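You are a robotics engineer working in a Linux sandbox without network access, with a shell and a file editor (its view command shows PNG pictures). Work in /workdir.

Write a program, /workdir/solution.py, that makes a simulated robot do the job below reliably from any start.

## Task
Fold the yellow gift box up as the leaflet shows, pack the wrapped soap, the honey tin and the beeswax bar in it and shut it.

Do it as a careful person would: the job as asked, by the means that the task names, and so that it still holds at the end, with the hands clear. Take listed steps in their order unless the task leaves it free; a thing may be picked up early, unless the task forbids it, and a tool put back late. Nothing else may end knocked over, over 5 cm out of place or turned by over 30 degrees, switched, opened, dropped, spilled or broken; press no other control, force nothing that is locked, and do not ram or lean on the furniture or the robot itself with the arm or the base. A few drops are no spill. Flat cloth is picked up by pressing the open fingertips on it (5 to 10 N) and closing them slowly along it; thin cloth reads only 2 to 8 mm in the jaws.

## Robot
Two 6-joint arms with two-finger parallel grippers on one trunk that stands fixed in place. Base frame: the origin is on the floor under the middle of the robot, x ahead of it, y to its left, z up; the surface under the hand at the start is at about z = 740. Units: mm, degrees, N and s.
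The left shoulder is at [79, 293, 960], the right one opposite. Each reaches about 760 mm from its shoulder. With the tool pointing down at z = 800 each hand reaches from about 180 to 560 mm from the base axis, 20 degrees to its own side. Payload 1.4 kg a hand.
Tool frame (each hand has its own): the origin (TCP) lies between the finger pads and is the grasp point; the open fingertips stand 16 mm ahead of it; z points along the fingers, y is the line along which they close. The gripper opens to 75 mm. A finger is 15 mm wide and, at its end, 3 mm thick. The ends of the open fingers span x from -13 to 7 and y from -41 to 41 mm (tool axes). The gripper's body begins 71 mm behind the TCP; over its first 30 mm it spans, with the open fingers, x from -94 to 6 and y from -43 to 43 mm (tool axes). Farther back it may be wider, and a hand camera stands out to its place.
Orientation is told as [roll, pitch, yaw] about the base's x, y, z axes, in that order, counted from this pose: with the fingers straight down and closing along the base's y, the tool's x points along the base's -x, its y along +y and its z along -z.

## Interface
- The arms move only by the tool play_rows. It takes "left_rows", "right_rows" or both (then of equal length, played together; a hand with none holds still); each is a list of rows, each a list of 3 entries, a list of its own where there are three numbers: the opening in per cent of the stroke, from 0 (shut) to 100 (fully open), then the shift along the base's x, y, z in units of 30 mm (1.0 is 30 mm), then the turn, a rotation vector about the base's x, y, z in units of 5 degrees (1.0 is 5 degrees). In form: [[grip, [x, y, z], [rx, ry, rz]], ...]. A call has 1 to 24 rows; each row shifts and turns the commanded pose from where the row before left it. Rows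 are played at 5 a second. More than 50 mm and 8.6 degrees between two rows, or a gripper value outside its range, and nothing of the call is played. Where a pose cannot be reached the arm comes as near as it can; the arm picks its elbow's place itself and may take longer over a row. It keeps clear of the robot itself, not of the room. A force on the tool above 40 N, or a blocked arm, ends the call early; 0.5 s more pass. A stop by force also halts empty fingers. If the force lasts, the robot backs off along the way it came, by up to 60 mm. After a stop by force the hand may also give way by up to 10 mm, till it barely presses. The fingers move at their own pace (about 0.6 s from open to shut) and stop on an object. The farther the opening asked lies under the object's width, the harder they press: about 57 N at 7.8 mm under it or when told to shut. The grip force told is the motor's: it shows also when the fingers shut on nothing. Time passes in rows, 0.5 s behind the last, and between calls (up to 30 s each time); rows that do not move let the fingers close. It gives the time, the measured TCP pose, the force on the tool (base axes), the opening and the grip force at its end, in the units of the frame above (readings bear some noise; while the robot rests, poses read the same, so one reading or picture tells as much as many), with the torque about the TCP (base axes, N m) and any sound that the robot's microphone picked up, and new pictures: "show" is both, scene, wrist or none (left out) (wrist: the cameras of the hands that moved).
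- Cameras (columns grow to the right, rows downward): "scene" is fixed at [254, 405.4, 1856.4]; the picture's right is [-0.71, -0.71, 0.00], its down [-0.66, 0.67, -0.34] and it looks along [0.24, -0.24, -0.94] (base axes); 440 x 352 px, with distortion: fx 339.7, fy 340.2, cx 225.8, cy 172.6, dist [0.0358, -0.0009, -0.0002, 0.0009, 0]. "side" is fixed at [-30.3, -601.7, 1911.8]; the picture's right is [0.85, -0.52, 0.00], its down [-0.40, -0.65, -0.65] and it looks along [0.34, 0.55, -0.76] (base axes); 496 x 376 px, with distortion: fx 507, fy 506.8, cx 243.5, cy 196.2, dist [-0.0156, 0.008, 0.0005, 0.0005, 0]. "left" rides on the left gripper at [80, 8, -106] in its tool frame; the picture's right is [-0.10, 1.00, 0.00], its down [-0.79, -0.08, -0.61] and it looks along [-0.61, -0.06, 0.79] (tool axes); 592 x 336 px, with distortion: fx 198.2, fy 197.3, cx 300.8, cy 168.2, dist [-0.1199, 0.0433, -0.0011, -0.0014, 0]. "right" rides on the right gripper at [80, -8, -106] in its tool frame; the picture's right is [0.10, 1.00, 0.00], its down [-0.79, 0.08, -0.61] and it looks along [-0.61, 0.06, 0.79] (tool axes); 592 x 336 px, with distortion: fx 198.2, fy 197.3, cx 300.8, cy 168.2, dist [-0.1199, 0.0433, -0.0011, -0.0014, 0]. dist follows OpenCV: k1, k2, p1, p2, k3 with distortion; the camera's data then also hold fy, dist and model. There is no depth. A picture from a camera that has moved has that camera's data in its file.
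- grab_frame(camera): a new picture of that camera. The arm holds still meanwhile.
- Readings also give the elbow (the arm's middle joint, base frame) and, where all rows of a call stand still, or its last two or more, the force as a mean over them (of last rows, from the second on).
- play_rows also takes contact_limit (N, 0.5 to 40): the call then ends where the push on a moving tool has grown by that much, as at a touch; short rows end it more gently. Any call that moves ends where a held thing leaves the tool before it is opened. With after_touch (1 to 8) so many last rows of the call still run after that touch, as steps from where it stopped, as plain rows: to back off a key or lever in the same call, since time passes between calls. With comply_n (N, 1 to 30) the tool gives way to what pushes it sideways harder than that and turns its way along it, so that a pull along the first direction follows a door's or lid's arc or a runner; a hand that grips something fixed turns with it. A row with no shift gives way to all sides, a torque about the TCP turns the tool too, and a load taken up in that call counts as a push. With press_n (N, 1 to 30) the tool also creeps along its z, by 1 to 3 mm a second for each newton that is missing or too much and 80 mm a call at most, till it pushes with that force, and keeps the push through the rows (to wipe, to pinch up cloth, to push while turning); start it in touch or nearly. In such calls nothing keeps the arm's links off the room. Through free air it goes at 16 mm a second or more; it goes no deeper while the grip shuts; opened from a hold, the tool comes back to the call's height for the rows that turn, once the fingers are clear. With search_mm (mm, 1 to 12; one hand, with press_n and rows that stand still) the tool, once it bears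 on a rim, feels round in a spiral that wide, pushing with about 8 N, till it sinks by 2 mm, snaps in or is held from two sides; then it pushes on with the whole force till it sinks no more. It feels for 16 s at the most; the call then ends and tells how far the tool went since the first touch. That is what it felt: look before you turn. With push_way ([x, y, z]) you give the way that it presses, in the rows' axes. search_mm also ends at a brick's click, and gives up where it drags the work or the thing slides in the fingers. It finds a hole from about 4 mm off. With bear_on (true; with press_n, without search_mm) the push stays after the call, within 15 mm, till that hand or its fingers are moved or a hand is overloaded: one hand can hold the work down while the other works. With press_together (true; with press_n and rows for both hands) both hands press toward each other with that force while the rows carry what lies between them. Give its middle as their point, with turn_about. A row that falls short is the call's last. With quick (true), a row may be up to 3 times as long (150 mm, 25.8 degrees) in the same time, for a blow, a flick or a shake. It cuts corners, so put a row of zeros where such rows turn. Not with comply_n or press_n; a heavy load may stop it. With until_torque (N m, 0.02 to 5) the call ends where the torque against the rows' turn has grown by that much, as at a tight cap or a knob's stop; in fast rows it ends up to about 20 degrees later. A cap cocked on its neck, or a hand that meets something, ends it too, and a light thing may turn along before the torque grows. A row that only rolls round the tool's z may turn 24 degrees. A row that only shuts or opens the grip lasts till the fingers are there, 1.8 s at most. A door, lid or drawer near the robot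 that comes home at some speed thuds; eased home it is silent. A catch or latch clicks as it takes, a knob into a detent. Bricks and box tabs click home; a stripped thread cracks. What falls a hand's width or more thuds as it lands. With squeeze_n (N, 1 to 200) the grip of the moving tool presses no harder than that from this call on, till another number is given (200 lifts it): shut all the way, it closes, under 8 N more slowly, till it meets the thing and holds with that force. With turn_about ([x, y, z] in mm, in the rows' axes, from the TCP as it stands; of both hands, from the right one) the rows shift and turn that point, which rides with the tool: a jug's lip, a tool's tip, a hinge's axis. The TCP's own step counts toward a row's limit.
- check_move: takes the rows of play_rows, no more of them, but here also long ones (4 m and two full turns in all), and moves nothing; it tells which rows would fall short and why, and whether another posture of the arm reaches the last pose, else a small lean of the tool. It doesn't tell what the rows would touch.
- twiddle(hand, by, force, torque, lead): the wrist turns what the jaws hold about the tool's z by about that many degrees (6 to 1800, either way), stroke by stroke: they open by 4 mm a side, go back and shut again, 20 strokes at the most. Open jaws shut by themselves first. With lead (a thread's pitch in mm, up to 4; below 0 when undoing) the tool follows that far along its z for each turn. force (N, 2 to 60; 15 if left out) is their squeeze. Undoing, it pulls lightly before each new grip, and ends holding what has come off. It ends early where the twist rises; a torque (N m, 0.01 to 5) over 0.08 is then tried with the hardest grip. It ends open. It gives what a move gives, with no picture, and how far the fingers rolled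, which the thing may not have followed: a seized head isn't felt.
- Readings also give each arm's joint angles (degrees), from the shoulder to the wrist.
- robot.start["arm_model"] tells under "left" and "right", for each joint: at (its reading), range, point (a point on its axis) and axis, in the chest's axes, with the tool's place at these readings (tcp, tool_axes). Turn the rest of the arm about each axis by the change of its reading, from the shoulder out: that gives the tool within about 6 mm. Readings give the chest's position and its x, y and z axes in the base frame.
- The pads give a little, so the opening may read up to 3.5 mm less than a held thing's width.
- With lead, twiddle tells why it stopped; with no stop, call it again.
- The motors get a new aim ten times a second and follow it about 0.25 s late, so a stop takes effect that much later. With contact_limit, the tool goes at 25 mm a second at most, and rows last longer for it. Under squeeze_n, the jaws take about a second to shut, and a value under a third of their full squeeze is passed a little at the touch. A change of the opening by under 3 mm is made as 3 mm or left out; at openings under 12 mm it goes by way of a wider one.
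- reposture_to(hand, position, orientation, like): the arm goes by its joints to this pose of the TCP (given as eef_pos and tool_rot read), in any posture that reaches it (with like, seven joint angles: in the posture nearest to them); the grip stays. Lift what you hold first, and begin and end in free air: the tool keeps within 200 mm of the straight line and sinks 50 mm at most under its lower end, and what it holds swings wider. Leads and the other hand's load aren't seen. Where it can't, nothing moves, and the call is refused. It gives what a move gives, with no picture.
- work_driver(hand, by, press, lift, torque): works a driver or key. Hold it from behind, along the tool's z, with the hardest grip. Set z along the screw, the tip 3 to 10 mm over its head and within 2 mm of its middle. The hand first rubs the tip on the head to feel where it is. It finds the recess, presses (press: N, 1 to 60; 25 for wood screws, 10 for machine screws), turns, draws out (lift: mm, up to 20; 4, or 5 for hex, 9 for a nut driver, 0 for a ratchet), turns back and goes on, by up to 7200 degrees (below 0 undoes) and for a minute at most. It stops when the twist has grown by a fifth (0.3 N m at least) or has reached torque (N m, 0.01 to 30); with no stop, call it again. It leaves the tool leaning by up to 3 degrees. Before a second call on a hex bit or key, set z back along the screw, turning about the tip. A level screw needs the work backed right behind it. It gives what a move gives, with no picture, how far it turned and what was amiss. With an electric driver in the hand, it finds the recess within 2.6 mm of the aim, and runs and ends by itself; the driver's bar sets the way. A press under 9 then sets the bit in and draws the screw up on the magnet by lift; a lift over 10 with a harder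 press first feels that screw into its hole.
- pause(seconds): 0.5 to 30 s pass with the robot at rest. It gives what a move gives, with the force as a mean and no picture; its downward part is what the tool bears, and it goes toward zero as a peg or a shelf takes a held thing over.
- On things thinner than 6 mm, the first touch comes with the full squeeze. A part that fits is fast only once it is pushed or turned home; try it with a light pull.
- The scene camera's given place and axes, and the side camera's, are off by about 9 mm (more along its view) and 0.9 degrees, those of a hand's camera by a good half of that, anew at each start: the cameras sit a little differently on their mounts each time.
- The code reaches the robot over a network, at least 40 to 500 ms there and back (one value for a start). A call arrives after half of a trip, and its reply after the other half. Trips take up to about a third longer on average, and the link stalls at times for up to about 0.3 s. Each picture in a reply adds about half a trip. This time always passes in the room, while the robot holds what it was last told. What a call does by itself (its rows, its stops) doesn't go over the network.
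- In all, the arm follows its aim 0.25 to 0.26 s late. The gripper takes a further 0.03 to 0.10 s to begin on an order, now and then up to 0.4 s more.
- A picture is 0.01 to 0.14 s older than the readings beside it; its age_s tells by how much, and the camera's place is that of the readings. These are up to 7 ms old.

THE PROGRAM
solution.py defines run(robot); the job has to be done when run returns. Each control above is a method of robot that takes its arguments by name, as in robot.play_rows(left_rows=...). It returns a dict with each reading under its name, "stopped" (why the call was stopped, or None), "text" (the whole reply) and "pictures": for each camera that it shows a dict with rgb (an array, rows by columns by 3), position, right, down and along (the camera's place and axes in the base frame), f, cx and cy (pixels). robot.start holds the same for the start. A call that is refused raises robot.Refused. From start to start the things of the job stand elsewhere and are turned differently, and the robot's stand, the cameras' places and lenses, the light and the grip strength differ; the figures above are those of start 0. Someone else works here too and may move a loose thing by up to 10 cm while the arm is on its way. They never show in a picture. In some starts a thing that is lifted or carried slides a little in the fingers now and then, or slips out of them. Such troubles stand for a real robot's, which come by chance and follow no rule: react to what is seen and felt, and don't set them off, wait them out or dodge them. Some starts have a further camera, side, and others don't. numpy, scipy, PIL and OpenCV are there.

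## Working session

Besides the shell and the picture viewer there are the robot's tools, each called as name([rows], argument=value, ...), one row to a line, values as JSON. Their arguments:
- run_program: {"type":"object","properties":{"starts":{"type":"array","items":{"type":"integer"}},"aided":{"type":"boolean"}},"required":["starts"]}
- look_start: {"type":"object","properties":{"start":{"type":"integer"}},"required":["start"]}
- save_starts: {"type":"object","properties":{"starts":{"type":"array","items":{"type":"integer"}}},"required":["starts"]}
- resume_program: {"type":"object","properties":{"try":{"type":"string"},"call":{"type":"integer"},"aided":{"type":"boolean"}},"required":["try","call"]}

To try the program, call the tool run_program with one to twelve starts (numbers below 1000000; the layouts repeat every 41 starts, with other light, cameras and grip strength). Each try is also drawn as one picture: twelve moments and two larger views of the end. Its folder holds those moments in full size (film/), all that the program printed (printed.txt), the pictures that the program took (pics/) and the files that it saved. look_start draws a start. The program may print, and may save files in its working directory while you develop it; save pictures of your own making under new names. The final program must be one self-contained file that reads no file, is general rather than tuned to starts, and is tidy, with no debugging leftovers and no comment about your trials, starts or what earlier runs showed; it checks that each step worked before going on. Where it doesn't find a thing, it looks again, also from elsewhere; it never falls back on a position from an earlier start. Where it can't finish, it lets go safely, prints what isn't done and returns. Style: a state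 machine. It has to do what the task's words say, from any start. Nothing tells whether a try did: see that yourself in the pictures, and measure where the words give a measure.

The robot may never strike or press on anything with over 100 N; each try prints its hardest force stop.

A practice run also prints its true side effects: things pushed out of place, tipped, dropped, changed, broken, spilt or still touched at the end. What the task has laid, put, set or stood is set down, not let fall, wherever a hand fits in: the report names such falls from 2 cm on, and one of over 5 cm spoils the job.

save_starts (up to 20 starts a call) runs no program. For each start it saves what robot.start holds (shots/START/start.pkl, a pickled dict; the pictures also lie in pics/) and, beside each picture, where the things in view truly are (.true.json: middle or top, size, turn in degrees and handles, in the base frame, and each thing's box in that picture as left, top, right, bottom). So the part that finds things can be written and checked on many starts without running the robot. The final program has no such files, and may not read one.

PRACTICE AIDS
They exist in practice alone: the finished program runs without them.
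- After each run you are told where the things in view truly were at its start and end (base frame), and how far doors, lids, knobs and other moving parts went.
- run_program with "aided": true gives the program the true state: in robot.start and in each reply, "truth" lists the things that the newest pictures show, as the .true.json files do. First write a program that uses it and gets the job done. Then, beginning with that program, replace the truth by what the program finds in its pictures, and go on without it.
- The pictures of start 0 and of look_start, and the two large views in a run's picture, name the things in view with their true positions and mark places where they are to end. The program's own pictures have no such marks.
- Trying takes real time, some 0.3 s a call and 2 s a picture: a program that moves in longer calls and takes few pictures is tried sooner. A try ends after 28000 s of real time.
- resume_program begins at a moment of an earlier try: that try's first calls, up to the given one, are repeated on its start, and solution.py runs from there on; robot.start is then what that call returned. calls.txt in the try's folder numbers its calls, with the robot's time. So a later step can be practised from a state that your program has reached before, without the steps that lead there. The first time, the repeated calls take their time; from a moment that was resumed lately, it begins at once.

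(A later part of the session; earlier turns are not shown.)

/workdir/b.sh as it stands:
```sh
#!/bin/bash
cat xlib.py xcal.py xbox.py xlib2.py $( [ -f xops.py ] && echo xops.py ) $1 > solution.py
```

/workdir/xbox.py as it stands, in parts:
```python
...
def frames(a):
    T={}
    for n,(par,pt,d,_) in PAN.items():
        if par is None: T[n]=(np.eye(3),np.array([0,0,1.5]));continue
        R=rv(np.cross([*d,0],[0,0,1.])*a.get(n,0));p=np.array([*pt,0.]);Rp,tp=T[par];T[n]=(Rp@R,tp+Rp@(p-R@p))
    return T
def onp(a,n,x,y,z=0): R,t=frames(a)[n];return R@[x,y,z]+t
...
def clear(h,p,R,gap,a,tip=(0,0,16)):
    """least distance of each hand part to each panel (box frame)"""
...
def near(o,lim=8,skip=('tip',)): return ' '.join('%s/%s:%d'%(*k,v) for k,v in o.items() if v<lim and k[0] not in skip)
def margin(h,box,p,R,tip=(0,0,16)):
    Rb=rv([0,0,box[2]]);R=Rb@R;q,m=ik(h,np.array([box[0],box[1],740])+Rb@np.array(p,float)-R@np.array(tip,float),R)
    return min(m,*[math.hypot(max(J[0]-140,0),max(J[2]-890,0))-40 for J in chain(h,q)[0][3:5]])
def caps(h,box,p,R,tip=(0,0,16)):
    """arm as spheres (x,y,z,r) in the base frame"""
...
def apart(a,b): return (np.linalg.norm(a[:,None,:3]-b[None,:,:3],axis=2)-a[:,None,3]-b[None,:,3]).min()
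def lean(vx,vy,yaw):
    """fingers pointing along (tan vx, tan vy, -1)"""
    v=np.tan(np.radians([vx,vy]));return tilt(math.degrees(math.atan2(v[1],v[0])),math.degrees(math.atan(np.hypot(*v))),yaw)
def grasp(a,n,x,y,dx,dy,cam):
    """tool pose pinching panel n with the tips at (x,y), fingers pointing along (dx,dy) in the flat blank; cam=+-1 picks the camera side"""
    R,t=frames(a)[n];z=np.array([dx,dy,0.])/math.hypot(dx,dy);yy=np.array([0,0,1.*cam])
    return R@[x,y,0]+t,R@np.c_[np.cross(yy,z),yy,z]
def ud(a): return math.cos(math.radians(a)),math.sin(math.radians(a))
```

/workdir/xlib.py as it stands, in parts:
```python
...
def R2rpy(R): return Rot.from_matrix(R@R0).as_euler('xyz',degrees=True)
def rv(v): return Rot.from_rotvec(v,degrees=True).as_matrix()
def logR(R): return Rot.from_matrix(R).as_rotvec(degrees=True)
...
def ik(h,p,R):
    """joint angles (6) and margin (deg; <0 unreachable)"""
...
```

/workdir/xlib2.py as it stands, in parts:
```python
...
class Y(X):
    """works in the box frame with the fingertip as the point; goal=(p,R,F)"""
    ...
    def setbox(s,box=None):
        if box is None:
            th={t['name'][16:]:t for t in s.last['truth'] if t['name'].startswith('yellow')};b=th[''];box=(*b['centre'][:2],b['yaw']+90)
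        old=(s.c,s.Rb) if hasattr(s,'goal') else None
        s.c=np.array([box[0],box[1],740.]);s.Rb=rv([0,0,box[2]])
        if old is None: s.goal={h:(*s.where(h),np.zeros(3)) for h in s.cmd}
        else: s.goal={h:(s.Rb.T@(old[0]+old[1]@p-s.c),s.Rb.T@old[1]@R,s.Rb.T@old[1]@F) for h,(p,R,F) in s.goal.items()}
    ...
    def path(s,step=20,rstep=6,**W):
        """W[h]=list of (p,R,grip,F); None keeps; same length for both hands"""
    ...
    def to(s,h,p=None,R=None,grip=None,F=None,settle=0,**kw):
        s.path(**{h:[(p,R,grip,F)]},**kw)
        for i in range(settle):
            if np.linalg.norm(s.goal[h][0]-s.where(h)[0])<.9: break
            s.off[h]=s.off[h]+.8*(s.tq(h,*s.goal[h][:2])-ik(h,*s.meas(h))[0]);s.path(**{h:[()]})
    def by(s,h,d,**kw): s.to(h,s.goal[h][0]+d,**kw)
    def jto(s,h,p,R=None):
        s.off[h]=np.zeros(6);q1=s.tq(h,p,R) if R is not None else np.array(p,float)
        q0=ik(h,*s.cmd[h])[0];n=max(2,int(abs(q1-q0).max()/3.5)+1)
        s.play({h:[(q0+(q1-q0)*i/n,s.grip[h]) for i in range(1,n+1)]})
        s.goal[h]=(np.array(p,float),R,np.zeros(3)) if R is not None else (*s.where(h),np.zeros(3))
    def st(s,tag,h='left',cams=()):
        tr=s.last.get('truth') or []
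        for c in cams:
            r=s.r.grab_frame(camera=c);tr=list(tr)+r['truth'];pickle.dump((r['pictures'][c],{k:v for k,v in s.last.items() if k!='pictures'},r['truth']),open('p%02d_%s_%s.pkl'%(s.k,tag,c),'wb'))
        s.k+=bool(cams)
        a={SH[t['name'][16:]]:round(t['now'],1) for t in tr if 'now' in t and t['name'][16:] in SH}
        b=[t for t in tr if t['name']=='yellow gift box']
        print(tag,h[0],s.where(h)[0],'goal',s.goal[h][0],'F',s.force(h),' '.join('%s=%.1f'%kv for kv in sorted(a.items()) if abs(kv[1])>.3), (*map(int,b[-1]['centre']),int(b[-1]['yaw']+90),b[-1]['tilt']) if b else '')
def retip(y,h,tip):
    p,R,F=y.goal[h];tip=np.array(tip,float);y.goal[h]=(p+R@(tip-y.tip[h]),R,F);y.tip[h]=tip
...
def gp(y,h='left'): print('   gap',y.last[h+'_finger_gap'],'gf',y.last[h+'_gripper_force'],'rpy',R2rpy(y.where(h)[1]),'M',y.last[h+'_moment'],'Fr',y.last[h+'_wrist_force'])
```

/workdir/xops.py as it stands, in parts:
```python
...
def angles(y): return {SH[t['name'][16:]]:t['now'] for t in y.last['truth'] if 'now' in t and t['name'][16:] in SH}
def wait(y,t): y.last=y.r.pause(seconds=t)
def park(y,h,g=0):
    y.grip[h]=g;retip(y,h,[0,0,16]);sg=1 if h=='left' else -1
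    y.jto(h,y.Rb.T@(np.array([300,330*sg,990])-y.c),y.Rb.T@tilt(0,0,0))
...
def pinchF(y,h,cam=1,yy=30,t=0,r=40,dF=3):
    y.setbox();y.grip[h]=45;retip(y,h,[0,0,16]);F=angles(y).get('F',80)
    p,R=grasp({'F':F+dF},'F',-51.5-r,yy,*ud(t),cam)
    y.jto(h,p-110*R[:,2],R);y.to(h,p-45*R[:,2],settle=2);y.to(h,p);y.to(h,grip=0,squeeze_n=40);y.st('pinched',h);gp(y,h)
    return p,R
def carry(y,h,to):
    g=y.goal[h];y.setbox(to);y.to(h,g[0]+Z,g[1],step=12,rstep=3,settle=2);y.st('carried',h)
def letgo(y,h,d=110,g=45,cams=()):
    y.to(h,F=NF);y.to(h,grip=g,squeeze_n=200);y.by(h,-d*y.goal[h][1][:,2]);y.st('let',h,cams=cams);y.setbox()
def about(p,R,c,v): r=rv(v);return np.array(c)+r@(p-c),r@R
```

resume_program(try="017_start0", call=47, aided=true)

```text
start 0: the program ran to its end; ended at 182 s after 56 calls; force stops 0; side effects: none; picture: runs/022_start0/film.png
truly, at the start (base frame, mm): yellow gift box middle [371.0, 201.0, 741.0], turned -100.0 degrees; wrapped soap middle [510.0, -228.0, 756.0], turned -108.0 degrees; yellow gift box inside top [375.0, 200.0, 743.0], turned -100.0 degrees; honey tin middle [338.0, -181.0, 757.0], turned -105.0 degrees; beeswax bar middle [425.0, -204.0, 756.0], turned -101.0 degrees; goods board middle [425.0, -204.0, 744.0], turned -105.0 degrees; yellow gift box front wall middle [284.0, 216.0, 741.0], turned to 0.0 degrees (shut 90.0, open 0.0); yellow gift box back wall middle [458.0, 186.0, 741.0], turned to -0.0 degrees (shut 90.0, open 0.0); yellow gift box right outer wall middle [349.0, 78.0, 741.0], turned to -0.0 degrees (shut 90.0, open 0.0); yellow gift box right front ear middle [267.0, 110.0, 741.0], turned to -0.0 degrees (shut 90.0, open 0.0); yellow gift box right back ear middle [437.0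, 80.0, 741.0], turned to 0.0 degrees (shut 90.0, open 0.0); yellow gift box left front ear middle [304.0, 322.0, 741.0], turned to -0.0 degrees (shut 90.0, open 0.0); yellow gift box left outer wall middle [392.0, 324.0, 741.0], turned to -0.0 degrees (shut 90.0, open 0.0); yellow gift box right wall top middle [342.0, 39.0, 741.0], turned to 0.0 degrees (shut 90.0, open 0.0); yellow gift box left back ear middle [474.0, 292.0, 741.0], turned to 0.0 degrees (shut 90.0, open 0.0); yellow gift box left wall top middle [399.0, 363.0, 741.0], turned to 0.0 degrees (shut 90.0, open 0.0)
truly, at the end (base frame, mm): yellow gift box middle [432.0, 294.0, 741.0], turned -120.0 degrees; wrapped soap middle [510.0, -228.0, 756.0], turned -108.0 degrees; yellow gift box inside top [435.0, 292.0, 743.0], turned -120.0 degrees; honey tin middle [338.0, -181.0, 757.0], turned -105.0 degrees; beeswax bar middle [425.0, -204.0, 756.0], turned -101.0 degrees; yellow gift box left front ear middle [435.0, 416.0, 776.0], turned to -1.3 degrees (shut 90.0, open 0.0); yellow gift box right lid wing middle [453.0, 162.0, 859.0], turned to 6.3 degrees (shut 90.0, open 0.0); yellow gift box left wall top middle [514.0, 437.0, 742.0], turned to 1.3 degrees (shut 90.0, open 0.0); yellow gift box left inner wall middle [533.0, 471.0, 743.0], turned to 1.1 degrees (shut 90.0, open 0.0); yellow gift box left outer wall middle [494.0, 402.0, 741.0], turned to -0.0 degrees (shut 90.0, open 0.0); yellow gift box left back ear middle [539.0, 356.0, 775.0], turned to -0.7 degrees (shut 90.0, open 0.0); yellow gift box right back ear middle [432.0, 170.0, 775.0], turned to 0.0 degrees (shut 90.0, open 0.0); yellow gift box left lid wing middle [558.0, 341.0, 859.0], turned to 1.3 degrees (shut 90.0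, open 0.0); yellow gift box right wall top middle [350.0, 151.0, 742.0], turned to -0.0 degrees (shut 90.0, open 0.0); yellow gift box right inner wall middle [330.0, 117.0, 742.0], turned to -0.0 degrees (shut 90.0, open 0.0); yellow gift box front wall middle [381.0, 323.0, 777.0], turned to 79.5 degrees (shut 90.0, open 0.0)
truly, parts that move: yellow gift box front wall turns from 90 (shut) to 0 (open) degrees: 0 at the start, 0 to 86.2 on the way, 79.5 at the end; yellow gift box back wall turns from 90 (shut) to 0 (open) degrees: -0 at the start, -0.3 to 80.3 on the way, 72.8 at the end; yellow gift box right outer wall turns from 90 (shut) to 0 (open) degrees: -0 at the start, -0 to 0.1 on the way, 0 at the end; yellow gift box right front ear turns from 90 (shut) to 0 (open) degrees: -0 at the start, -1.4 to -0 on the way, -1.4 at the end; yellow gift box right back ear turns from 90 (shut) to 0 (open) degrees: 0 at the start, 0 to 0 on the way, 0 at the end; yellow gift box left front ear turns from 90 (shut) to 0 (open) degrees: -0 at the start, -1.4 to -0 on the way, -1.3 at the end; yellow gift box left outer wall turns from 90 (shut) to 0 (open) degrees: -0 at the start, -0 to 2.8 on the way, -0 at the end; yellow gift box right wall top turns from 90 (shut) to 0 (open) degrees: 0 at the start, 0 to 0 on the way, -0 at the end
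] goal [176.9 -90.4  19.3] F [-0.4  0.7 -0.6] B=0.5 F=79.5 LBe=1.3 LFe=-1.3 LI=1.1 LT=1.3 Lid=4.5 RW=26.5 (432, 293, 742, -30, 0)
   gap 2.2 gf 36.9 rpy [63.   4.4 17.6] M [0.05, -0.09, 0.06] Fr [-7.8, -4.7, 2.9]
30 r [160.4 -93.7  56.1] goal [159.1 -91.5  68.1] F [-0.2  2.4 -0.7] B=14.5 F=79.5 LBe=1.3 LFe=-1.3 LI=1.1 LO=2.2 LT=1.3 Lid=13.4 RW=14.1 (429, 294, 745, -31, 2)
30 r [157.8 -94.1  61.5] goal [159.1 -91.5  68.1] F [-0.1  2.1  0.4] B=15.9 F=79.5 LBe=1.3 LFe=-1.3 LI=1.1 LO=2.6 LT=1.3 Lid=13.4 RW=13.1 (429, 294, 747, -31, 3)
60 r [118.9 -95.3 106.2] goal [114.8 -92.  111.1] F [-0.8  2.9  0.4] B=47.4 F=79.5 LBe=1.3 LFe=-1.3 LI=1.1 LO=1.6 LT=1.3 Lid=12.1 RW=0.4 (428, 294, 744, -31, 2)
60 r [117.7 -95.1 106.6] goal [114.8 -92.  111.1] F [-1.1  3.1  1. ] B=48.7 F=79.5 LBe=1.3 LFe=-1.3 LI=1.1 LO=1.6 LT=1.3 Lid=11.0 (428, 294, 744, -31, 2)
90 r [ 57.6 -94.6 129. ] goal [ 51.5 -92.  128. ] F [-1.   4.5  0.1] B=78.5 LBe=1.3 LFe=-1.3 LI=1.1 LO=1.2 LT=1.3 Lid=11.1 RW=1.1 (429, 294, 743, -31, 1)
90 r [ 55.1 -94.5 128. ] goal [ 51.5 -92.  128. ] F [-1.3  6.2 -0.3] B=80.3 LBe=1.3 LFe=-1.3 LI=1.1 LO=1.0 LT=1.3 Lid=9.7 RW=0.7 (429, 294, 743, -31, 1)
115 r [  0.8 -93.5 118.6] goal [ -2.  -92.  116.1] F [-1.7  1.4  1.3] LBe=1.3 LFe=-1.3 LI=1.1 LO=0.7 LT=1.3 LW=1.3 Lid=6.8 RFe=-1.4 RW=1.5 (430, 294, 743, -30, 1)
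115 r [ -1.  -93.5 117.9] goal [ -2.  -92.  116.1] F [-1.3  4.5 -0.2] LBe=1.3 LFe=-1.3 LI=1.1 LO=0.7 LT=1.3 LW=1.3 Lid=5.5 RFe=-1.4 RW=1.3 (430, 294, 743, -30, 1)
135 r [-37.  -92.6  93.8] goal [-37.9 -92.   90.9] F [-1.8  1.5  0.5] LFe=-1.3 LI=1.1 LO=0.4 LT=1.3 LW=1.3 Lid=5.1 RFe=-1.4 RW=1.7 (430, 294, 742, -30, 0)
135 r [-37.2 -92.4  93.4] goal [-37.9 -92.   90.9] F [-1.6  2.7 -0.7] LFe=-1.3 LI=1.1 LO=0.4 LT=1.3 LW=1.3 Lid=5.1 RFe=-1.4 RW=1.6 (430, 294, 742, -31, 0)
135 r [-37.7 -92.3  93.7] goal [-37.9 -92.   90.9] F [-1.6  2.7 -0.7] LFe=-1.3 LI=1.1 LO=0.5 LT=1.3 LW=1.3 Lid=4.7 RFe=-1.4 RW=1.6 (430, 294, 742, -31, 1)
   gap 2.2 gf 36.5 rpy [-72.2 -41.6 153.3] M [-0.04, 0.08, -0.14] Fr [-1.7, -5.7, 2.6]
back r [ 73.4 -93.9 125.4] goal [ 73.5 -92.  126.1] F [-0.2 -0.3  0.4] B=78.0 LBe=-0.7 LFe=-1.3 LI=1.1 LO=0.6 LT=1.3 Lid=2.0 RW=0.9 (432, 294, 743, -30, 1)
let r [  77.3 -165.1  150.4] goal [  78.2 -167.2  153. ] F [ 0.  -4.1  2.2] B=72.9 F=79.5 LBe=-0.7 LFe=-1.3 LI=1.1 LT=1.3 LW=1.3 RW=6.3 (432, 294, 742, -30, 0)
end l [-49.5 166.6  66. ] goal [-50.1 169.9  73.7] F [-0.1  0.6  0.7] F=79.5 LBe=-0.7 LFe=-1.3 LI=1.1 LT=1.3 LW=1.3 RW=6.3 (432, 294, 741, -30, 0)
```

```bash
cd /workdir; tail -1 runs/022_start0/calls.txt; cat >> xops.py <<'E'
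HS={1:'left',-1:'right'};SN={1:'L',-1:'R'}
def holdF(y,s,t=30,N=6):
    h=HS[s];p,R=pinchF(y,h,s,s*50,-s*t,r=42,dF=1);return p,R
def ear(y,s,w,R,top=135,T=4):
    h=HS[s];a=angles(y);A={w:a.get(w,{'F':80,'B':73}[w])};n=SN[s]+w+'e';x=(51.5+26)*(1 if w=='B' else -1);y.grip[h]=0;retip(y,h,[0,0,16])
    P=lambda e,t=7:onp({**A,n:e},n,x,s*119,-t)
    Fn=lambda e:frames({**A,n:e})[n][0][:,2]*(.4+e/100)
    y.jto(h,P(0,25)-100*R[:,2],R);y.to(h,P(0,25),settle=1)
    y.path(**{h:[(P(e),None,None,Fn(e)) for e in range(0,top+1,15)]});y.st('ear',h);y.to(h,settle=2);wait(y,T);y.st('ear',h)
    y.off[h]*=0;y.path(**{h:[(P(e),None,None,NF) for e in(110,85)]+[(P(70)-100*R[:,2],)]});y.st('out',h)
E
cat > o1.py <<'E'
for f in('xlib','xcal','xbox'): exec(open(f+'.py').read())
b=(400,170,0);SN={1:'L',-1:'R'};HS={1:'left',-1:'right'}
for s in(1,-1):
    g=grasp({'F':81},'F',-93,-s*50,*ud(s*30),-s);hh=HS[-s];print('holder',hh,R2rpy(g[1]),[int(margin(hh,B,g[0]-d*g[1][:,2],g[1])) for d in(0,110) for B in(b,(432,294,-30))],near(clear(hh,*g,30,{'F':80,'B':73,'LFe':80,'RFe':80,'LO':50,'RO':50}),10))
    for w in'FB':
      for L in ((0,-40*s,-90*s),(10,-35*s,-70*s),(15,-35*s,-90*s)):
        R=lean(*L);A={'F':80,'B':73};n=SN[s]+w+'e';x=(51.5+26)*(1 if w=='B' else -1)
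        P=lambda e,t=7:onp({**A,n:e},n,x,s*119,-t)
        W=[(P(0,25)-100*R[:,2],0),(P(0),0),(P(45),45),(P(90),90),(P(135),135)]
        print(s,w,L,[int(margin(HS[s],b,p,R)) for p,e in W],int(min(apart(caps(HS[s],b,p,R),caps(hh,b,*g)) for p,e in W)),[near(clear(HS[s],p,R,0,{**A,n:e}),8,('tip','fing')) for p,e in W])
E
python3 o1.py
```

```text
103 181.7 s grab_frame
holder right [-10.4 -29.6  95.2] [68, -31, 60, -11] fing/RFe:9 cam/RI:-1
1 F (0, -40, -90) [-6, 9, 11, 17, 23] 50 ['', '', '', '', '']
1 F (10, -35, -70) [18, 35, 38, 43, 45] 36 ['', '', '', '', '']
1 F (15, -35, -90) [-3, 16, 19, 25, 32] 39 ['', '', '', '', '']
1 B (0, -40, -90) [5, 14, 14, 18, 24] 65 ['', 'body/LW:0', 'body/LW:3', '', 'body/LW:4']
1 B (10, -35, -70) [29, 40, 40, 44, 49] 58 ['', 'body/LW:-1', 'body/LW:2', '', '']
1 B (15, -35, -90) [11, 22, 22, 26, 32] 42 ['', 'body/LW:0', '', '', '']
holder left [ 10.4 -29.6 -95.2] [34, -28, 20, -35] fing/LFe:9 cam/LI:-1
-1 F (0, 40, 90) [51, 60, 59, 59, 61] 50 ['', '', '', '', '']
-1 F (10, 35, 70) [49, 60, 66, 70, 70] 36 ['', '', '', '', '']
-1 F (15, 35, 90) [42, 54, 60, 68, 73] 39 ['', '', '', '', '']
-1 B (0, 40, 90) [49, 53, 56, 57, 52] 65 ['', 'body/RW:0', 'body/RW:3', '', 'body/RW:4']
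-1 B (10, 35, 70) [58, 56, 62, 61, 54] 58 ['', 'body/RW:-1', 'body/RW:2', '', '']
-1 B (15, 35, 90) [66, 65, 71, 70, 62] 42 ['', 'body/RW:0', '', '', '']
```

```bash
cd /workdir; python3 - <<'E'
s=open('xops.py').read()
s=s[:s.index('def ear(')]+'''def mix(Ra,Rb,t): return rv(logR(Rb@Ra.T)*min(1,max(0,t)))@Ra
def ear(y,s,w,Ra,Rb,top=135,T=4):
    h=HS[s];a=angles(y);A={w:a.get(w,{'F':80,'B':73}[w])};n=SN[s]+w+'e';x=(51.5+26)*(1 if w=='B' else -1);y.grip[h]=0;retip(y,h,[0,0,16])
    P=lambda e,t=7:onp({**A,n:e},n,x,s*119,-t)
    Fn=lambda e:frames({**A,n:e})[n][0][:,2]*(.4+e/100)
    y.jto(h,P(0,25)-90*Ra[:,2],Ra);y.to(h,P(0,25),settle=1)
    y.path(**{h:[(P(e),mix(Ra,Rb,(e-30)/75),None,Fn(e)) for e in range(0,top+1,15)]});y.st('ear',h);y.to(h,settle=2);wait(y,T);y.st('ear',h)
    y.off[h]*=0;y.path(**{h:[(P(e),None,None,NF) for e in(110,85)]+[(P(80)-100*Rb[:,2],)]});y.st('out',h)
def ears(y,s):
    R=lean(10,-38*s,-70*s);ear(y,s,'F',R,R);ear(y,s,'B',lean(0,-42*s,0),lean(15,-38*s,-85*s))
def raiseflap(y,s,p0,R0_,top=97):
    h=HS[s];o=HS[-s];n=SN[s];x0=-15
    y.to(o,F=NF);y.to(o,*about(p0,R0_,[0,-88*s,0],[6*s,0,0]));y.st('tilted',o)
    G=lambda O,T:grasp({n+'O':O,n+'T':T,n+'I':T},n+'I',x0,s*200,0,-s,-s)
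    y.grip[h]=54;retip(y,h,[0,20*s,16]);R=G(9,9)[1]
    y.jto(h,np.array([x0,s*258,8])-70*R[:,2],R);y.to(h,[x0,s*258,7],settle=2);y.to(h,[x0,s*205,10]);y.st('forked',h)
    y.to(o,p0,R0_);y.to(o,F=-6*Z)
    retip(y,h,[0,0,16]);y.to(h,*G(9,9),grip=0,squeeze_n=40);y.st('pinch',h);gp(y,h)
    y.path(**{h:[G(a,max(0,9-a/6)) for a in(20,35,50,65,80,top)]});y.st('up',h);y.to(h,settle=1);wait(y,4);y.st('up',h)
    y.off[h]*=0;y.path(**{h:[G(a,0) for a in(80,65,55)]});y.to(h,grip=45,squeeze_n=200);y.by(h,-60*y.goal[h][1][:,2]);y.st('raised',h)
'''
open('xops.py','w').write(s)
E
cat > e11.py <<'E'
def run(robot):
    y=Y(robot);y.setbox()
    park(y,'right')
    y.by('left',[0,40,110])
    pinchF(y,'left',-1);carry(y,'left',(400,170,0));letgo(y,'left')
    park(y,'left')
    p0,R0_=holdF(y,-1);y.to('right',F=-6*Z)
    ears(y,1)
    y.st('ears',cams=['left'])
    raiseflap(y,1,p0,R0_)
    letgo(y,'right');y.st('end',cams=['left','right'])
E
./b.sh e11.py;cat > o1.py <<'E'
for f in('xlib','xcal','xbox'): exec(open(f+'.py').read())
b=(400,170,0);SN={1:'L',-1:'R'};HS={1:'left',-1:'right'}
for s in(1,-1):
    n=SN[s];h=HS[s];G=lambda O,T:grasp({n+'O':O,n+'T':T,n+'I':T},n+'I',-15,s*200,0,-s,-s)
    g=grasp({'F':81},'F',-93,-s*50,*ud(s*30),-s)
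    R=G(9,9)[1];print(R2rpy(R),margin(h,b,np.array([-15,s*258,8])-70*R[:,2],R),margin(h,b,[-15,s*258,8],R))
    for a in(9,35,65,97): print(a,int(margin(h,b,*G(a,max(0,9-a/6)))),int(apart(caps(h,b,*G(a,0)),caps(HS[-s],b,*g))),near(clear(h,*G(a,0),3,{'F':80,'B':73,n+'O':a}),20,('tip','fing')))
E
python3 o1.py
```

```text
[-63.   0.   0.] -36.45083580977564 -23.326029718129035
9 -7 198 body/table:-9 cam/table:8
35 15 204 
65 30 142 
97 30 40 
[63.  0.  0.] 25.06941409983898 25.977677808415237
9 26 241 body/table:-9 cam/table:8
35 44 204 
65 45 142 
97 -47 40 
```

```bash
cd /workdir; python3 - <<'E'
s=open('xops.py').read()
s=s[:s.index('def raiseflap(')]+'''def raiseflap(y,s,p0,R0_,top=97,be=25):
    h=HS[s];o=HS[-s];n=SN[s];x0=5
    y.to(o,F=NF);y.to(o,*about(p0,R0_,[0,-88*s,0],[6*s,0,0]));y.st('tilted',o)
    G=lambda O,T:grasp({n+'O':O,n+'T':T,n+'I':T},n+'I',x0,s*200,*ud(-s*(90-be)),-s)
    y.grip[h]=54;retip(y,h,[0,20*s,16]);R=G(10,10)[1];u=R[:,2]*[1,1,0];u/=np.linalg.norm(u);p=np.array([x0,s*205,9])
    y.jto(h,p-62*u-70*R[:,2],R);y.to(h,p-62*u,settle=2);y.to(h,p);y.st('forked',h)
    y.to(o,p0,R0_);y.to(o,F=-6*Z)
    retip(y,h,[0,0,16]);y.to(h,*G(10,10),grip=0,squeeze_n=40);y.st('pinch',h);gp(y,h)
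    y.path(**{h:[G(a,max(0,11-a/6)) for a in(20,35,50,65,80,top)]});y.st('up',h);y.to(h,settle=1);wait(y,4);y.st('up',h)
    y.off[h]*=0;y.path(**{h:[G(a,0) for a in(80,65,55)]});y.to(h,grip=45,squeeze_n=200);y.by(h,-60*y.goal[h][1][:,2]);y.st('raised',h)
'''
open('xops.py','w').write(s)
E
./b.sh e11.py;cat > o1.py <<'E'
for f in('xlib','xcal','xbox'): exec(open(f+'.py').read())
SN={1:'L',-1:'R'};HS={1:'left',-1:'right'}
for b,be in(((400,170,0),25),((400,170,0),35),((400,170,10),25),((380,130,10),25)):
  for s in(1,-1):
    n=SN[s];h=HS[s];G=lambda O,T:grasp({n+'O':O,n+'T':T,n+'I':T},n+'I',5,s*200,*ud(-s*(90-be)),-s)
    g=grasp({'F':81},'F',-93,-s*50,*ud(s*30),-s)
    R=G(10,10)[1];u=R[:,2]*[1,1,0];u/=np.linalg.norm(u);p=np.array([5,s*205,9]);print(b,be,s,int(margin(h,b,p-62*u-70*R[:,2],R)),int(margin(h,b,p-62*u,R)),near(clear(h,p,R,40,{},(0,20*s,16)),12,('tip','fing')),end=' | ')
    for a in(10,35,65,97): print(a,int(margin(h,b,*G(a,max(0,11-a/6)))),int(apart(caps(h,b,*G(a,0)),caps(HS[-s],b,*g))),end=', ')
    print()
E
python3 o1.py
```

```text
(400, 170, 0) 25 1 4 24  | 10 24 213, 35 38 206, 65 51 136, 97 53 30, 
(400, 170, 0) 25 -1 22 26  | 10 30 243, 35 46 206, 65 68 136, 97 9 30, 
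(400, 170, 0) 35 1 19 24  | 10 21 217, 35 35 206, 65 39 130, 97 41 24, 
(400, 170, 0) 35 -1 -219 -232  | 10 14 242, 35 38 206, 65 59 130, 97 32 24, 
(400, 170, 10) 25 1 19 28  | 10 23 235, 35 39 206, 65 41 136, 97 52 30, 
(400, 170, 10) 25 -1 29 34  | 10 40 243, 35 57 206, 65 71 136, 97 14 30, 
(380, 130, 10) 25 1 27 27  | 10 23 243, 35 34 206, 65 34 136, 97 52 30, 
(380, 130, 10) 25 -1 26 30  | 10 36 243, 35 51 206, 65 66 136, 97 35 30, 
```

```bash
cd /workdir; sed -i 's/(400,170,0)/(400,170,10)/' e11.py; ./b.sh e11.py
```

```text
(no output)
```

resume_program(try="022_start0", call=103, aided=true)

```text
start 0: the program crashed; ended at 192 s after 4 calls; force stops 0; side effects: none; picture: runs/023_start0/film.png
truly, at the start (base frame, mm): yellow gift box middle [371.0, 201.0, 741.0], turned -100.0 degrees; wrapped soap middle [510.0, -228.0, 756.0], turned -108.0 degrees; yellow gift box inside top [375.0, 200.0, 743.0], turned -100.0 degrees; honey tin middle [338.0, -181.0, 757.0], turned -105.0 degrees; beeswax bar middle [425.0, -204.0, 756.0], turned -101.0 degrees; goods board middle [425.0, -204.0, 744.0], turned -105.0 degrees; yellow gift box front wall middle [284.0, 216.0, 741.0], turned to 0.0 degrees (shut 90.0, open 0.0); yellow gift box back wall middle [458.0, 186.0, 741.0], turned to -0.0 degrees (shut 90.0, open 0.0); yellow gift box right outer wall middle [349.0, 78.0, 741.0], turned to -0.0 degrees (shut 90.0, open 0.0); yellow gift box right front ear middle [267.0, 110.0, 741.0], turned to -0.0 degrees (shut 90.0, open 0.0); yellow gift box right back ear middle [437.0, 80.0, 741.0], turned to 0.0 degrees (shut 90.0, open 0.0); yellow gift box left front ear middle [304.0, 322.0, 741.0], turned to -0.0 degrees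 (shut 90.0, open 0.0); yellow gift box left outer wall middle [392.0, 324.0, 741.0], turned to -0.0 degrees (shut 90.0, open 0.0); yellow gift box right wall top middle [342.0, 39.0, 741.0], turned to 0.0 degrees (shut 90.0, open 0.0); yellow gift box left back ear middle [474.0, 292.0, 741.0], turned to 0.0 degrees (shut 90.0, open 0.0); yellow gift box left wall top middle [399.0, 363.0, 741.0], turned to 0.0 degrees (shut 90.0, open 0.0)
truly, at the end (base frame, mm): yellow gift box middle [432.0, 294.0, 741.0], turned -120.0 degrees; wrapped soap middle [510.0, -228.0, 756.0], turned -108.0 degrees; yellow gift box inside top [435.0, 292.0, 743.0], turned -120.0 degrees; honey tin middle [338.0, -181.0, 757.0], turned -105.0 degrees; beeswax bar middle [425.0, -204.0, 756.0], turned -101.0 degrees; yellow gift box left front ear middle [435.0, 416.0, 776.0], turned to -1.3 degrees (shut 90.0, open 0.0); yellow gift box left wall top middle [514.0, 437.0, 742.0], turned to 1.3 degrees (shut 90.0, open 0.0); yellow gift box left inner wall middle [533.0, 471.0, 743.0], turned to 1.1 degrees (shut 90.0, open 0.0); yellow gift box left outer wall middle [494.0, 402.0, 741.0], turned to -0.0 degrees (shut 90.0, open 0.0); yellow gift box left back ear middle [539.0, 356.0, 775.0], turned to -0.7 degrees (shut 90.0, open 0.0); yellow gift box left lid wing middle [558.0, 341.0, 859.0], turned to 1.3 degrees (shut 90.0, open 0.0); yellow gift box front wall middle [381.0, 323.0, 777.0], turned to 79.5 degrees (shut 90.0, open 0.0); yellow gift box back wall middle [486.0, 263.0, 777.0], turned to 72.8 degrees (shut 90.0, open 0.0); yellow gift box lid middle [507.0, 251.0, 859.0], turned to 1.2 degrees (shut 90.0, open 0.0); yellow gift box tuck flap middle [527.0, 239.0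, 939.0], turned to -0.0 degrees (shut 90.0, open 0.0); yellow gift box right front ear middle [327.0, 230.0, 776.0], turned to -1.4 degrees (shut 90.0, open 0.0)
truly, parts that move: yellow gift box front wall turns from 90 (shut) to 0 (open) degrees: 0 at the start, 0 to 86.2 on the way, 79.5 at the end; yellow gift box back wall turns from 90 (shut) to 0 (open) degrees: -0 at the start, -0.3 to 80.3 on the way, 72.8 at the end; yellow gift box right outer wall turns from 90 (shut) to 0 (open) degrees: -0 at the start, -0 to 0.1 on the way, 0 at the end; yellow gift box right front ear turns from 90 (shut) to 0 (open) degrees: -0 at the start, -1.4 to -0 on the way, -1.4 at the end; yellow gift box right back ear turns from 90 (shut) to 0 (open) degrees: 0 at the start, 0 to 0 on the way, 0 at the end; yellow gift box left front ear turns from 90 (shut) to 0 (open) degrees: -0 at the start, -1.4 to -0 on the way, -1.3 at the end; yellow gift box left outer wall turns from 90 (shut) to 0 (open) degrees: -0 at the start, -0 to 2.8 on the way, -0 at the end; yellow gift box right wall top turns from 90 (shut) to 0 (open) degrees: 0 at the start, 0 to 0 on the way, -0 at the end
Traceback (most recent call last):
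  File "solution.py", line 316, in run
    y.by('left',[0,40,110])
    ~~~~^^^^^^^^^^^^^^^^^^^
  File "solution.py", line 231, in by
    def by(s,h,d,**kw): s.to(h,s.goal[h][0]+d,**kw)
                        ~~~~^^^^^^^^^^^^^^^^^^^^^^^
  File "solution.py", line 227, in to
    s.path(**{h:[(p,R,grip,F)]},**kw)
    ~~~~~~^^^^^^^^^^^^^^^^^^^^^^^^^^^
  File "solution.py", line 223, in path
    Q[h].append((s.tq(h,g[0]+(t[0]-g[0])*a,rv(logR(t[1]@g[1].T)*a)@g[1],g[2]+(t[2]-g[2])*a)+s.off[h],s.grip[h]))
                 ~~~~^^^^^^^^^^^^^^^^^^^^^^^^^^^^^^^^^^^^^^^^^^^^^^^^^^^^^^^^^^^^^^^^^^^^^^
  File "solution.py", line 196, in tq
    if m<0 or ik(h,*fk(h,q))[1]<0: raise RuntimeError('UNREACH %s %s %s'%(h,p,q))
                                   ^^^^^^^^^^^^^^^^^^^^^^^^^^^^^^^^^^^^^^^^^^^^^^
RuntimeError: UNREACH left [-48.9 193.7 139.7] [-35.1  72.4  13.8  96.5  60.8  -5.3]
```

```bash
cd /workdir; cat >> xops.py <<'E'
def upq(q,dz):
    a,b=np.radians([q[1],q[1]+q[2]-13.76]);r=264*math.sin(a)+252.2*math.sin(b)-.35*dz;z=264*math.cos(a)+252.2*math.cos(b)+dz
    L=min(math.hypot(r,z),510);q2=math.atan2(r,z)-math.acos((264**2+L*L-252.2**2)/(2*264*L));q3=180-math.degrees(math.acos((264**2+252.2**2-L*L)/(2*264*252.2)))+13.76
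    q2=math.degrees(q2);return np.array([q[0],q2,q3,min(84,q[1]+q[2]+q[3]-q2-q3),q[4],q[5]])
def rise(y,h,dz=100): y.jto(h,upq(ik(h,*y.cmd[h])[0],dz))
E
sed -i "s/y.by('left',\[0,40,110\])/rise(y,'left',160)/" e11.py; ./b.sh e11.py
```

```text
(no output)
```

resume_program(try="022_start0", call=103, aided=true)

```text
start 0: the program crashed; ended at 211 s after 15 calls; force stops 0; side effects: none; picture: runs/024_start0/film.png
truly, at the start (base frame, mm): yellow gift box middle [371.0, 201.0, 741.0], turned -100.0 degrees; wrapped soap middle [510.0, -228.0, 756.0], turned -108.0 degrees; yellow gift box inside top [375.0, 200.0, 743.0], turned -100.0 degrees; honey tin middle [338.0, -181.0, 757.0], turned -105.0 degrees; beeswax bar middle [425.0, -204.0, 756.0], turned -101.0 degrees; goods board middle [425.0, -204.0, 744.0], turned -105.0 degrees; yellow gift box front wall middle [284.0, 216.0, 741.0], turned to 0.0 degrees (shut 90.0, open 0.0); yellow gift box back wall middle [458.0, 186.0, 741.0], turned to -0.0 degrees (shut 90.0, open 0.0); yellow gift box right outer wall middle [349.0, 78.0, 741.0], turned to -0.0 degrees (shut 90.0, open 0.0); yellow gift box right front ear middle [267.0, 110.0, 741.0], turned to -0.0 degrees (shut 90.0, open 0.0); yellow gift box right back ear middle [437.0, 80.0, 741.0], turned to 0.0 degrees (shut 90.0, open 0.0); yellow gift box left front ear middle [304.0, 322.0, 741.0], turned to -0.0 degrees (shut 90.0, open 0.0); yellow gift box left outer wall middle [392.0, 324.0, 741.0], turned to -0.0 degrees (shut 90.0, open 0.0); yellow gift box right wall top middle [342.0, 39.0, 741.0], turned to 0.0 degrees (shut 90.0, open 0.0); yellow gift box left back ear middle [474.0, 292.0, 741.0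], turned to 0.0 degrees (shut 90.0, open 0.0); yellow gift box left wall top middle [399.0, 363.0, 741.0], turned to 0.0 degrees (shut 90.0, open 0.0)
truly, at the end (base frame, mm): yellow gift box middle [400.0, 170.0, 741.0], turned -80.0 degrees; wrapped soap middle [510.0, -228.0, 756.0], turned -108.0 degrees; yellow gift box inside top [404.0, 170.0, 743.0], turned -80.0 degrees; honey tin middle [338.0, -181.0, 757.0], turned -105.0 degrees; beeswax bar middle [425.0, -204.0, 756.0], turned -101.0 degrees; yellow gift box front wall middle [343.0, 160.0, 777.0], turned to 79.7 degrees (shut 90.0, open 0.0); yellow gift box left front ear middle [324.0, 266.0, 776.0], turned to -1.3 degrees (shut 90.0, open 0.0); yellow gift box left outer wall middle [378.0, 293.0, 742.0], turned to 0.2 degrees (shut 90.0, open 0.0); yellow gift box back wall middle [465.0, 181.0, 775.0], turned to 67.3 degrees (shut 90.0, open 0.0); yellow gift box right front ear middle [362.0, 53.0, 776.0], turned to -1.4 degrees (shut 90.0, open 0.0); yellow gift box left back ear middle [446.0, 287.0, 774.0], turned to -0.7 degrees (shut 90.0, open 0.0); yellow gift box left wall top middle [371.0, 332.0, 742.0], turned to 1.0 degrees (shut 90.0, open 0.0); yellow gift box lid middle [498.0, 187.0, 855.0], turned to 0.1 degrees (shut 90.0, open 0.0); yellow gift box right outer wall middle [422.0, 47.0, 742.0], turned to 0.0 degrees (shut 90.0, open 0.0); yellow gift box left lid wing middle [478.0, 289.0, 854.0], turned to 1.2 degrees (shut 90.0, open 0.0); yellow gift box right back ear middle [483.0, 75.0, 774.0], turned to 0.0 degrees (shut 90.0, open 0.0)
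truly, parts that move: yellow gift box front wall turns from 90 (shut) to 0 (open) degrees: 0 at the start, 0 to 82.3 on the way, 79.7 at the end; yellow gift box back wall turns from 90 (shut) to 0 (open) degrees: -0 at the start, -0 to 72.8 on the way, 67.3 at the end; yellow gift box right outer wall turns from 90 (shut) to 0 (open) degrees: -0 at the start, -0 to -0 on the way, 0 at the end; yellow gift box right front ear turns from 90 (shut) to 0 (open) degrees: -0 at the start, -1.4 to -0 on the way, -1.4 at the end; yellow gift box right back ear turns from 90 (shut) to 0 (open) degrees: 0 at the start, 0 to 0 on the way, 0 at the end; yellow gift box left front ear turns from 90 (shut) to 0 (open) degrees: -0 at the start, -1.3 to -0 on the way, -1.3 at the end; yellow gift box left outer wall turns from 90 (shut) to 0 (open) degrees: -0 at the start, -0 to 0.3 on the way, 0.2 at the end; yellow gift box right wall top turns from 90 (shut) to 0 (open) degrees: 0 at the start, 0 to 0 on the way, -0 at the end
pinched l [-57.2  30.   39.6] goal [-56.7  30.   41.2] F [ 0.1 -0.2 -1.4] B=72.4 F=82.2 LBe=-0.7 LFe=-1.3 LT=1.2 LW=1.3 Lid=1.1 RFe=-1.4 (432, 294, 741, -30, 0)
   gap 2.2 gf 35.6 rpy [-7.5  0.1 90.2] M [0.02, -0.02, -0.02] Fr [0.0, -0.4, 0.4]
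TEXT ['left hand out of reach, approached as far as the arm can: row 1 (row 1: joint 6 at its end (1 is at the shoulder); short by 5.0 mm and 1.0 degrees)']
carried l [-56.2  32.7  40.8] goal [-56.7  30.   42.2] F [0. 0. 0.] B=67.4 F=82.2 LBe=-0.7 LFe=-1.3 LI=1.0 LT=1.0 LW=1.2 RFe=-1.4 (402, 170, 742, 10, 1)
TEXT ['left hand out of reach, approached as far as the arm can: row 1 (row 1: joint 6 at its end (1 is at the shoulder); short by 6.0 mm and 1.0 degrees)']
TEXT ['left hand out of reach, approached as far as the arm can: row 1 (row 1: joint 6 at its end (1 is at the shoulder); short by 5.0 mm and 1.0 degrees)']
Traceback (most recent call last):
  File "solution.py", line 322, in run
    pinchF(y,'left',-1);carry(y,'left',(400,170,10));letgo(y,'left')
                                                     ~~~~~^^^^^^^^^^
  File "solution.py", line 288, in letgo
    y.to(h,F=NF);y.to(h,grip=g,squeeze_n=200);y.by(h,-d*y.goal[h][1][:,2]);y.st('let',h,cams=cams);y.setbox()
                                              ~~~~^^^^^^^^^^^^^^^^^^^^^^^^
  File "solution.py", line 231, in by
    def by(s,h,d,**kw): s.to(h,s.goal[h][0]+d,**kw)
                        ~~~~^^^^^^^^^^^^^^^^^^^^^^^
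  File "solution.py", line 227, in to
    s.path(**{h:[(p,R,grip,F)]},**kw)
    ~~~~~~^^^^^^^^^^^^^^^^^^^^^^^^^^^
  File "solution.py", line 223, in path
    Q[h].append((s.tq(h,g[0]+(t[0]-g[0])*a,rv(logR(t[1]@g[1].T)*a)@g[1],g[2]+(t[2]-g[2])*a)+s.off[h],s.grip[h]))
                 ~~~~^^^^^^^^^^^^^^^^^^^^^^^^^^^^^^^^^^^^^^^^^^^^^^^^^^^^^^^^^^^^^^^^^^^^^^
  File "solution.py", line 196, in tq
    if m<0 or ik(h,*fk(h,q))[1]<0: raise RuntimeError('UNREACH %s %s %s'%(h,p,q))
                                   ^^^^^^^^^^^^^^^^^^^^^^^^^^^^^^^^^^^^^^^^^^^^^^
RuntimeError: UNREACH left [-59.1  30.   60.3] [ 15.6   7.2 137.7  27.   91.2 118.2]
```

```bash
cd /workdir; cat > e11.py <<'E'
def run(robot):
    y=Y(robot);y.setbox()
    park(y,'right')
    rise(y,'left',160)
    pinchF(y,'left',-1);carry(y,'left',(400,190,-15));letgo(y,'left')
    park(y,'left');y.st('parked')
    p0,R0_=holdF(y,-1);carry(y,'right',(400,170,10));y.to('right',p0,F=-6*Z)
    ears(y,1)
    y.st('ears',cams=['left'])
    raiseflap(y,1,p0,R0_)
    letgo(y,'right');y.st('end',cams=['left','right'])
E
./b.sh e11.py
```

```text
(no output)
```

resume_program(try="022_start0", call=103, aided=true)

```text
start 0: the program ran to its end; ended at 314 s after 71 calls; force stops 0; side effects: none; picture: runs/025_start0/film.png
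truly, at the start (base frame, mm): yellow gift box middle [371.0, 201.0, 741.0], turned -100.0 degrees; wrapped soap middle [510.0, -228.0, 756.0], turned -108.0 degrees; yellow gift box inside top [375.0, 200.0, 743.0], turned -100.0 degrees; honey tin middle [338.0, -181.0, 757.0], turned -105.0 degrees; beeswax bar middle [425.0, -204.0, 756.0], turned -101.0 degrees; goods board middle [425.0, -204.0, 744.0], turned -105.0 degrees; yellow gift box front wall middle [284.0, 216.0, 741.0], turned to 0.0 degrees (shut 90.0, open 0.0); yellow gift box back wall middle [458.0, 186.0, 741.0], turned to -0.0 degrees (shut 90.0, open 0.0); yellow gift box right outer wall middle [349.0, 78.0, 741.0], turned to -0.0 degrees (shut 90.0, open 0.0); yellow gift box right front ear middle [267.0, 110.0, 741.0], turned to -0.0 degrees (shut 90.0, open 0.0); yellow gift box right back ear middle [437.0, 80.0, 741.0], turned to 0.0 degrees (shut 90.0, open 0.0); yellow gift box left front ear middle [304.0, 322.0, 741.0], turned to -0.0 degrees (shut 90.0, open 0.0); yellow gift box left outer wall middle [392.0, 324.0, 741.0], turned to -0.0 degrees (shut 90.0, open 0.0); yellow gift box right wall top middle [342.0, 39.0, 741.0], turned to 0.0 degrees (shut 90.0, open 0.0); yellow gift box left back ear middle [474.0, 292.0, 741.0], turned to 0.0 degrees (shut 90.0, open 0.0); yellow gift box left wall top middle [399.0, 363.0, 741.0], turned to 0.0 degrees (shut 90.0, open 0.0)
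truly, at the end (base frame, mm): yellow gift box middle [407.0, 161.0, 741.0], turned -81.0 degrees; wrapped soap middle [510.0, -228.0, 756.0], turned -108.0 degrees; yellow gift box inside top [411.0, 162.0, 743.0], turned -81.0 degrees; honey tin middle [338.0, -181.0, 757.0], turned -105.0 degrees; beeswax bar middle [425.0, -204.0, 756.0], turned -101.0 degrees; yellow gift box left inner wall middle [380.0, 332.0, 820.0], turned to 1.3 degrees (shut 90.0, open 0.0); yellow gift box right front ear middle [366.0, 46.0, 776.0], turned to -1.3 degrees (shut 90.0, open 0.0); yellow gift box left wall top middle [384.0, 305.0, 793.0], turned to 2.2 degrees (shut 90.0, open 0.0); yellow gift box left outer wall middle [389.0, 276.0, 766.0], turned to 41.8 degrees (shut 90.0, open 0.0); yellow gift box left front ear middle [358.0, 244.0, 780.0], turned to 79.4 degrees (shut 90.0, open 0.0); yellow gift box front wall middle [349.0, 153.0, 777.0], turned to 79.9 degrees (shut 90.0, open 0.0); yellow gift box right outer wall middle [426.0, 38.0, 742.0], turned to 0.5 degrees (shut 90.0, open 0.0); yellow gift box right wall top middle [432.0, -1.0, 742.0], turned to 1.0 degrees (shut 90.0, open 0.0); yellow gift box left back ear middle [454.0, 269.0, 779.0], turned to 50.1 degrees (shut 90.0, open 0.0); yellow gift box right inner wall middle [438.0, -40.0, 743.0], turned to -0.0 degrees (shut 90.0, open 0.0); yellow gift box right back ear middle [498.0, 67.0, 767.0], turned to -0.7 degrees (shut 90.0, open 0.0)
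truly, parts that move: yellow gift box front wall turns from 90 (shut) to 0 (open) degrees: 0 at the start, 0 to 92 on the way, 79.9 at the end; yellow gift box back wall turns from 90 (shut) to 0 (open) degrees: -0 at the start, -0 to 113.8 on the way, 46.5 at the end; yellow gift box right outer wall turns from 90 (shut) to 0 (open) degrees: -0 at the start, -0 to 2.6 on the way, 0.5 at the end; yellow gift box right front ear turns from 90 (shut) to 0 (open) degrees: -0 at the start, -1.4 to -0 on the way, -1.3 at the end; yellow gift box right back ear turns from 90 (shut) to 0 (open) degrees: 0 at the start, -0.8 to 0 on the way, -0.7 at the end; yellow gift box left front ear turns from 90 (shut) to 0 (open) degrees: -0 at the start, -1.3 to 139.9 on the way, 79.4 at the end; yellow gift box left outer wall turns from 90 (shut) to 0 (open) degrees: -0 at the start, -1.3 to 82 on the way, 41.8 at the end; yellow gift box right wall top turns from 90 (shut) to 0 (open) degrees: 0 at the start, 0 to 1 on the way, 1 at the end
 8, 0)
ear l [-30.   64.4  30.9] goal [-27.1  65.7  31.9] F [-1.1  0.4  2. ] B=65.6 F=80.2 LBe=-0.7 LFe=136.3 LI=1.0 LT=1.0 RFe=-1.3 RO=0.4 (404, 168, 742, 9, 0)
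out l [-41.  157.9 108.5] goal [-37.6 158.7 110.5] F [0.  0.7 1.8] B=65.6 F=80.2 LBe=-0.7 LFe=79.4 LI=1.0 LT=1.0 RFe=-1.3 RO=0.4 (404, 168, 741, 9, 0)
ear l [63.7 67.9 51.8] goal [35.8 65.7 37.2] F [ 0.  -3.6 -5.7] B=104.0 F=89.9 LBe=7.8 LFe=79.4 LW=11.2 Lid=-5.7 RBe=-0.8 RFe=-1.3 RO=2.2 RW=6.4 (398, 165, 749, 12, 9)
ear l [39.6 66.  37.7] goal [35.8 65.7 37.2] F [-2.7 -2.2 -2.6] B=113.8 F=87.1 LBe=6.2 LFe=79.4 LO=-1.1 LT=1.0 LW=15.5 Lid=-7.2 RFe=-1.3 RO=1.7 RW=6.4 (397, 165, 747, 13, 6)
out l [  9.5 158.1 111.9] goal [ 12.1 158.  115.6] F [-0.3  0.4  1.6] F=80.9 LBe=7.4 LFe=79.4 LI=1.0 LO=-1.0 LT=1.0 LW=11.2 RBe=-0.8 RFe=-1.3 RO=0.6 (400, 165, 742, 11, 0)
ears l [  9.5 158.1 111.9] goal [ 12.1 158.  115.6] F [-0.3  0.4  1.6] F=80.9 LBe=7.4 LFe=79.4 LI=1.0 LO=-1.0 LT=1.0 LW=11.2 RBe=-0.8 RFe=-1.3 RO=0.6 (400, 165, 742, 11, 0)
tilted r [-57.2 -58.2  48.4] goal [-58.3 -54.7  46.7] F [-0.2  0.5 -0.1] F=80.3 LBe=7.4 LFe=79.4 LI=1.0 LO=-0.7 LT=1.0 LW=11.2 RBe=-0.8 RFe=-1.3 RO=2.6 RT=1.0 (403, 164, 748, 10, 4)
forked l [  6.9 205.6   8.2] goal [  5. 205.   9.] F [ 1.4 -1.1 -0.9] B=71.9 F=80.3 LBe=7.4 LFe=79.4 LI=1.0 LO=-0.7 LT=1.0 RBe=-0.7 RFe=-1.3 RO=2.6 RT=1.0 (403, 164, 748, 10, 4)
pinch l [  6.9 195.3  29.5] goal [  5.  194.2  32.4] F [ 0.4 -1.3 -0.2] B=69.0 F=81.2 LBe=7.7 LFe=79.4 LI=9.2 LO=4.9 LT=10.1 RBe=-0.7 RFe=-1.3 RO=0.5 RT=1.0 (403, 163, 742, 9, 0)
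   gap 13.0 gf 0.1 rpy [-62.3 -12.5  22. ] M [0.01, 0.07, 0.01] Fr [-0.2, -1.0, 1.1]
up l [  7.1  80.9 121.8] goal [  5.   74.7 112.4] F [ 1.6 -2.4 -5.3] B=35.9 F=80.6 LBe=81.9 LFe=87.3 LI=7.6 LO=81.2 LT=11.0 RBe=-0.7 RFe=-1.3 RO=0.5 RT=1.0 (406, 161, 742, 8, 0)
up l [  7.1  79.9 121.4] goal [  5.   74.7 112.4] F [  3.4  -3.6 -10.7] B=36.3 F=80.6 LBe=82.7 LFe=87.5 LI=6.8 LO=82.0 LT=10.7 RBe=-0.7 RFe=-1.3 RO=0.5 RT=1.0 (407, 161, 741, 9, 0)
raised l [-21.3 183.2 133.9] goal [-20.4 183.6 137.5] F [-1.   1.1  2.1] B=46.4 F=80.7 LFe=79.4 LI=1.3 LO=41.9 LT=2.2 RBe=-0.7 RFe=-1.3 RO=0.5 RT=1.0 (407, 161, 741, 9, 0)
let r [ -73.8 -109.7  132.4] goal [ -73.7 -105.   137. ] F [-0.5 -0.6  0.9] F=79.9 LBe=50.1 LFe=79.4 LI=1.3 LO=41.8 LT=2.2 RBe=-0.7 RFe=-1.3 RO=0.5 RT=1.0 (407, 161, 741, 9, 0)
end l [-29.9 192.9 134. ] goal [-29.1 193.2 137.5] F [-1.  1.  2.] F=79.9 LBe=50.1 LFe=79.4 LI=1.3 LO=41.8 LT=2.2 RBe=-0.7 RFe=-1.3 RO=0.5 RT=1.0 (407, 161, 741, 9, 0)
```

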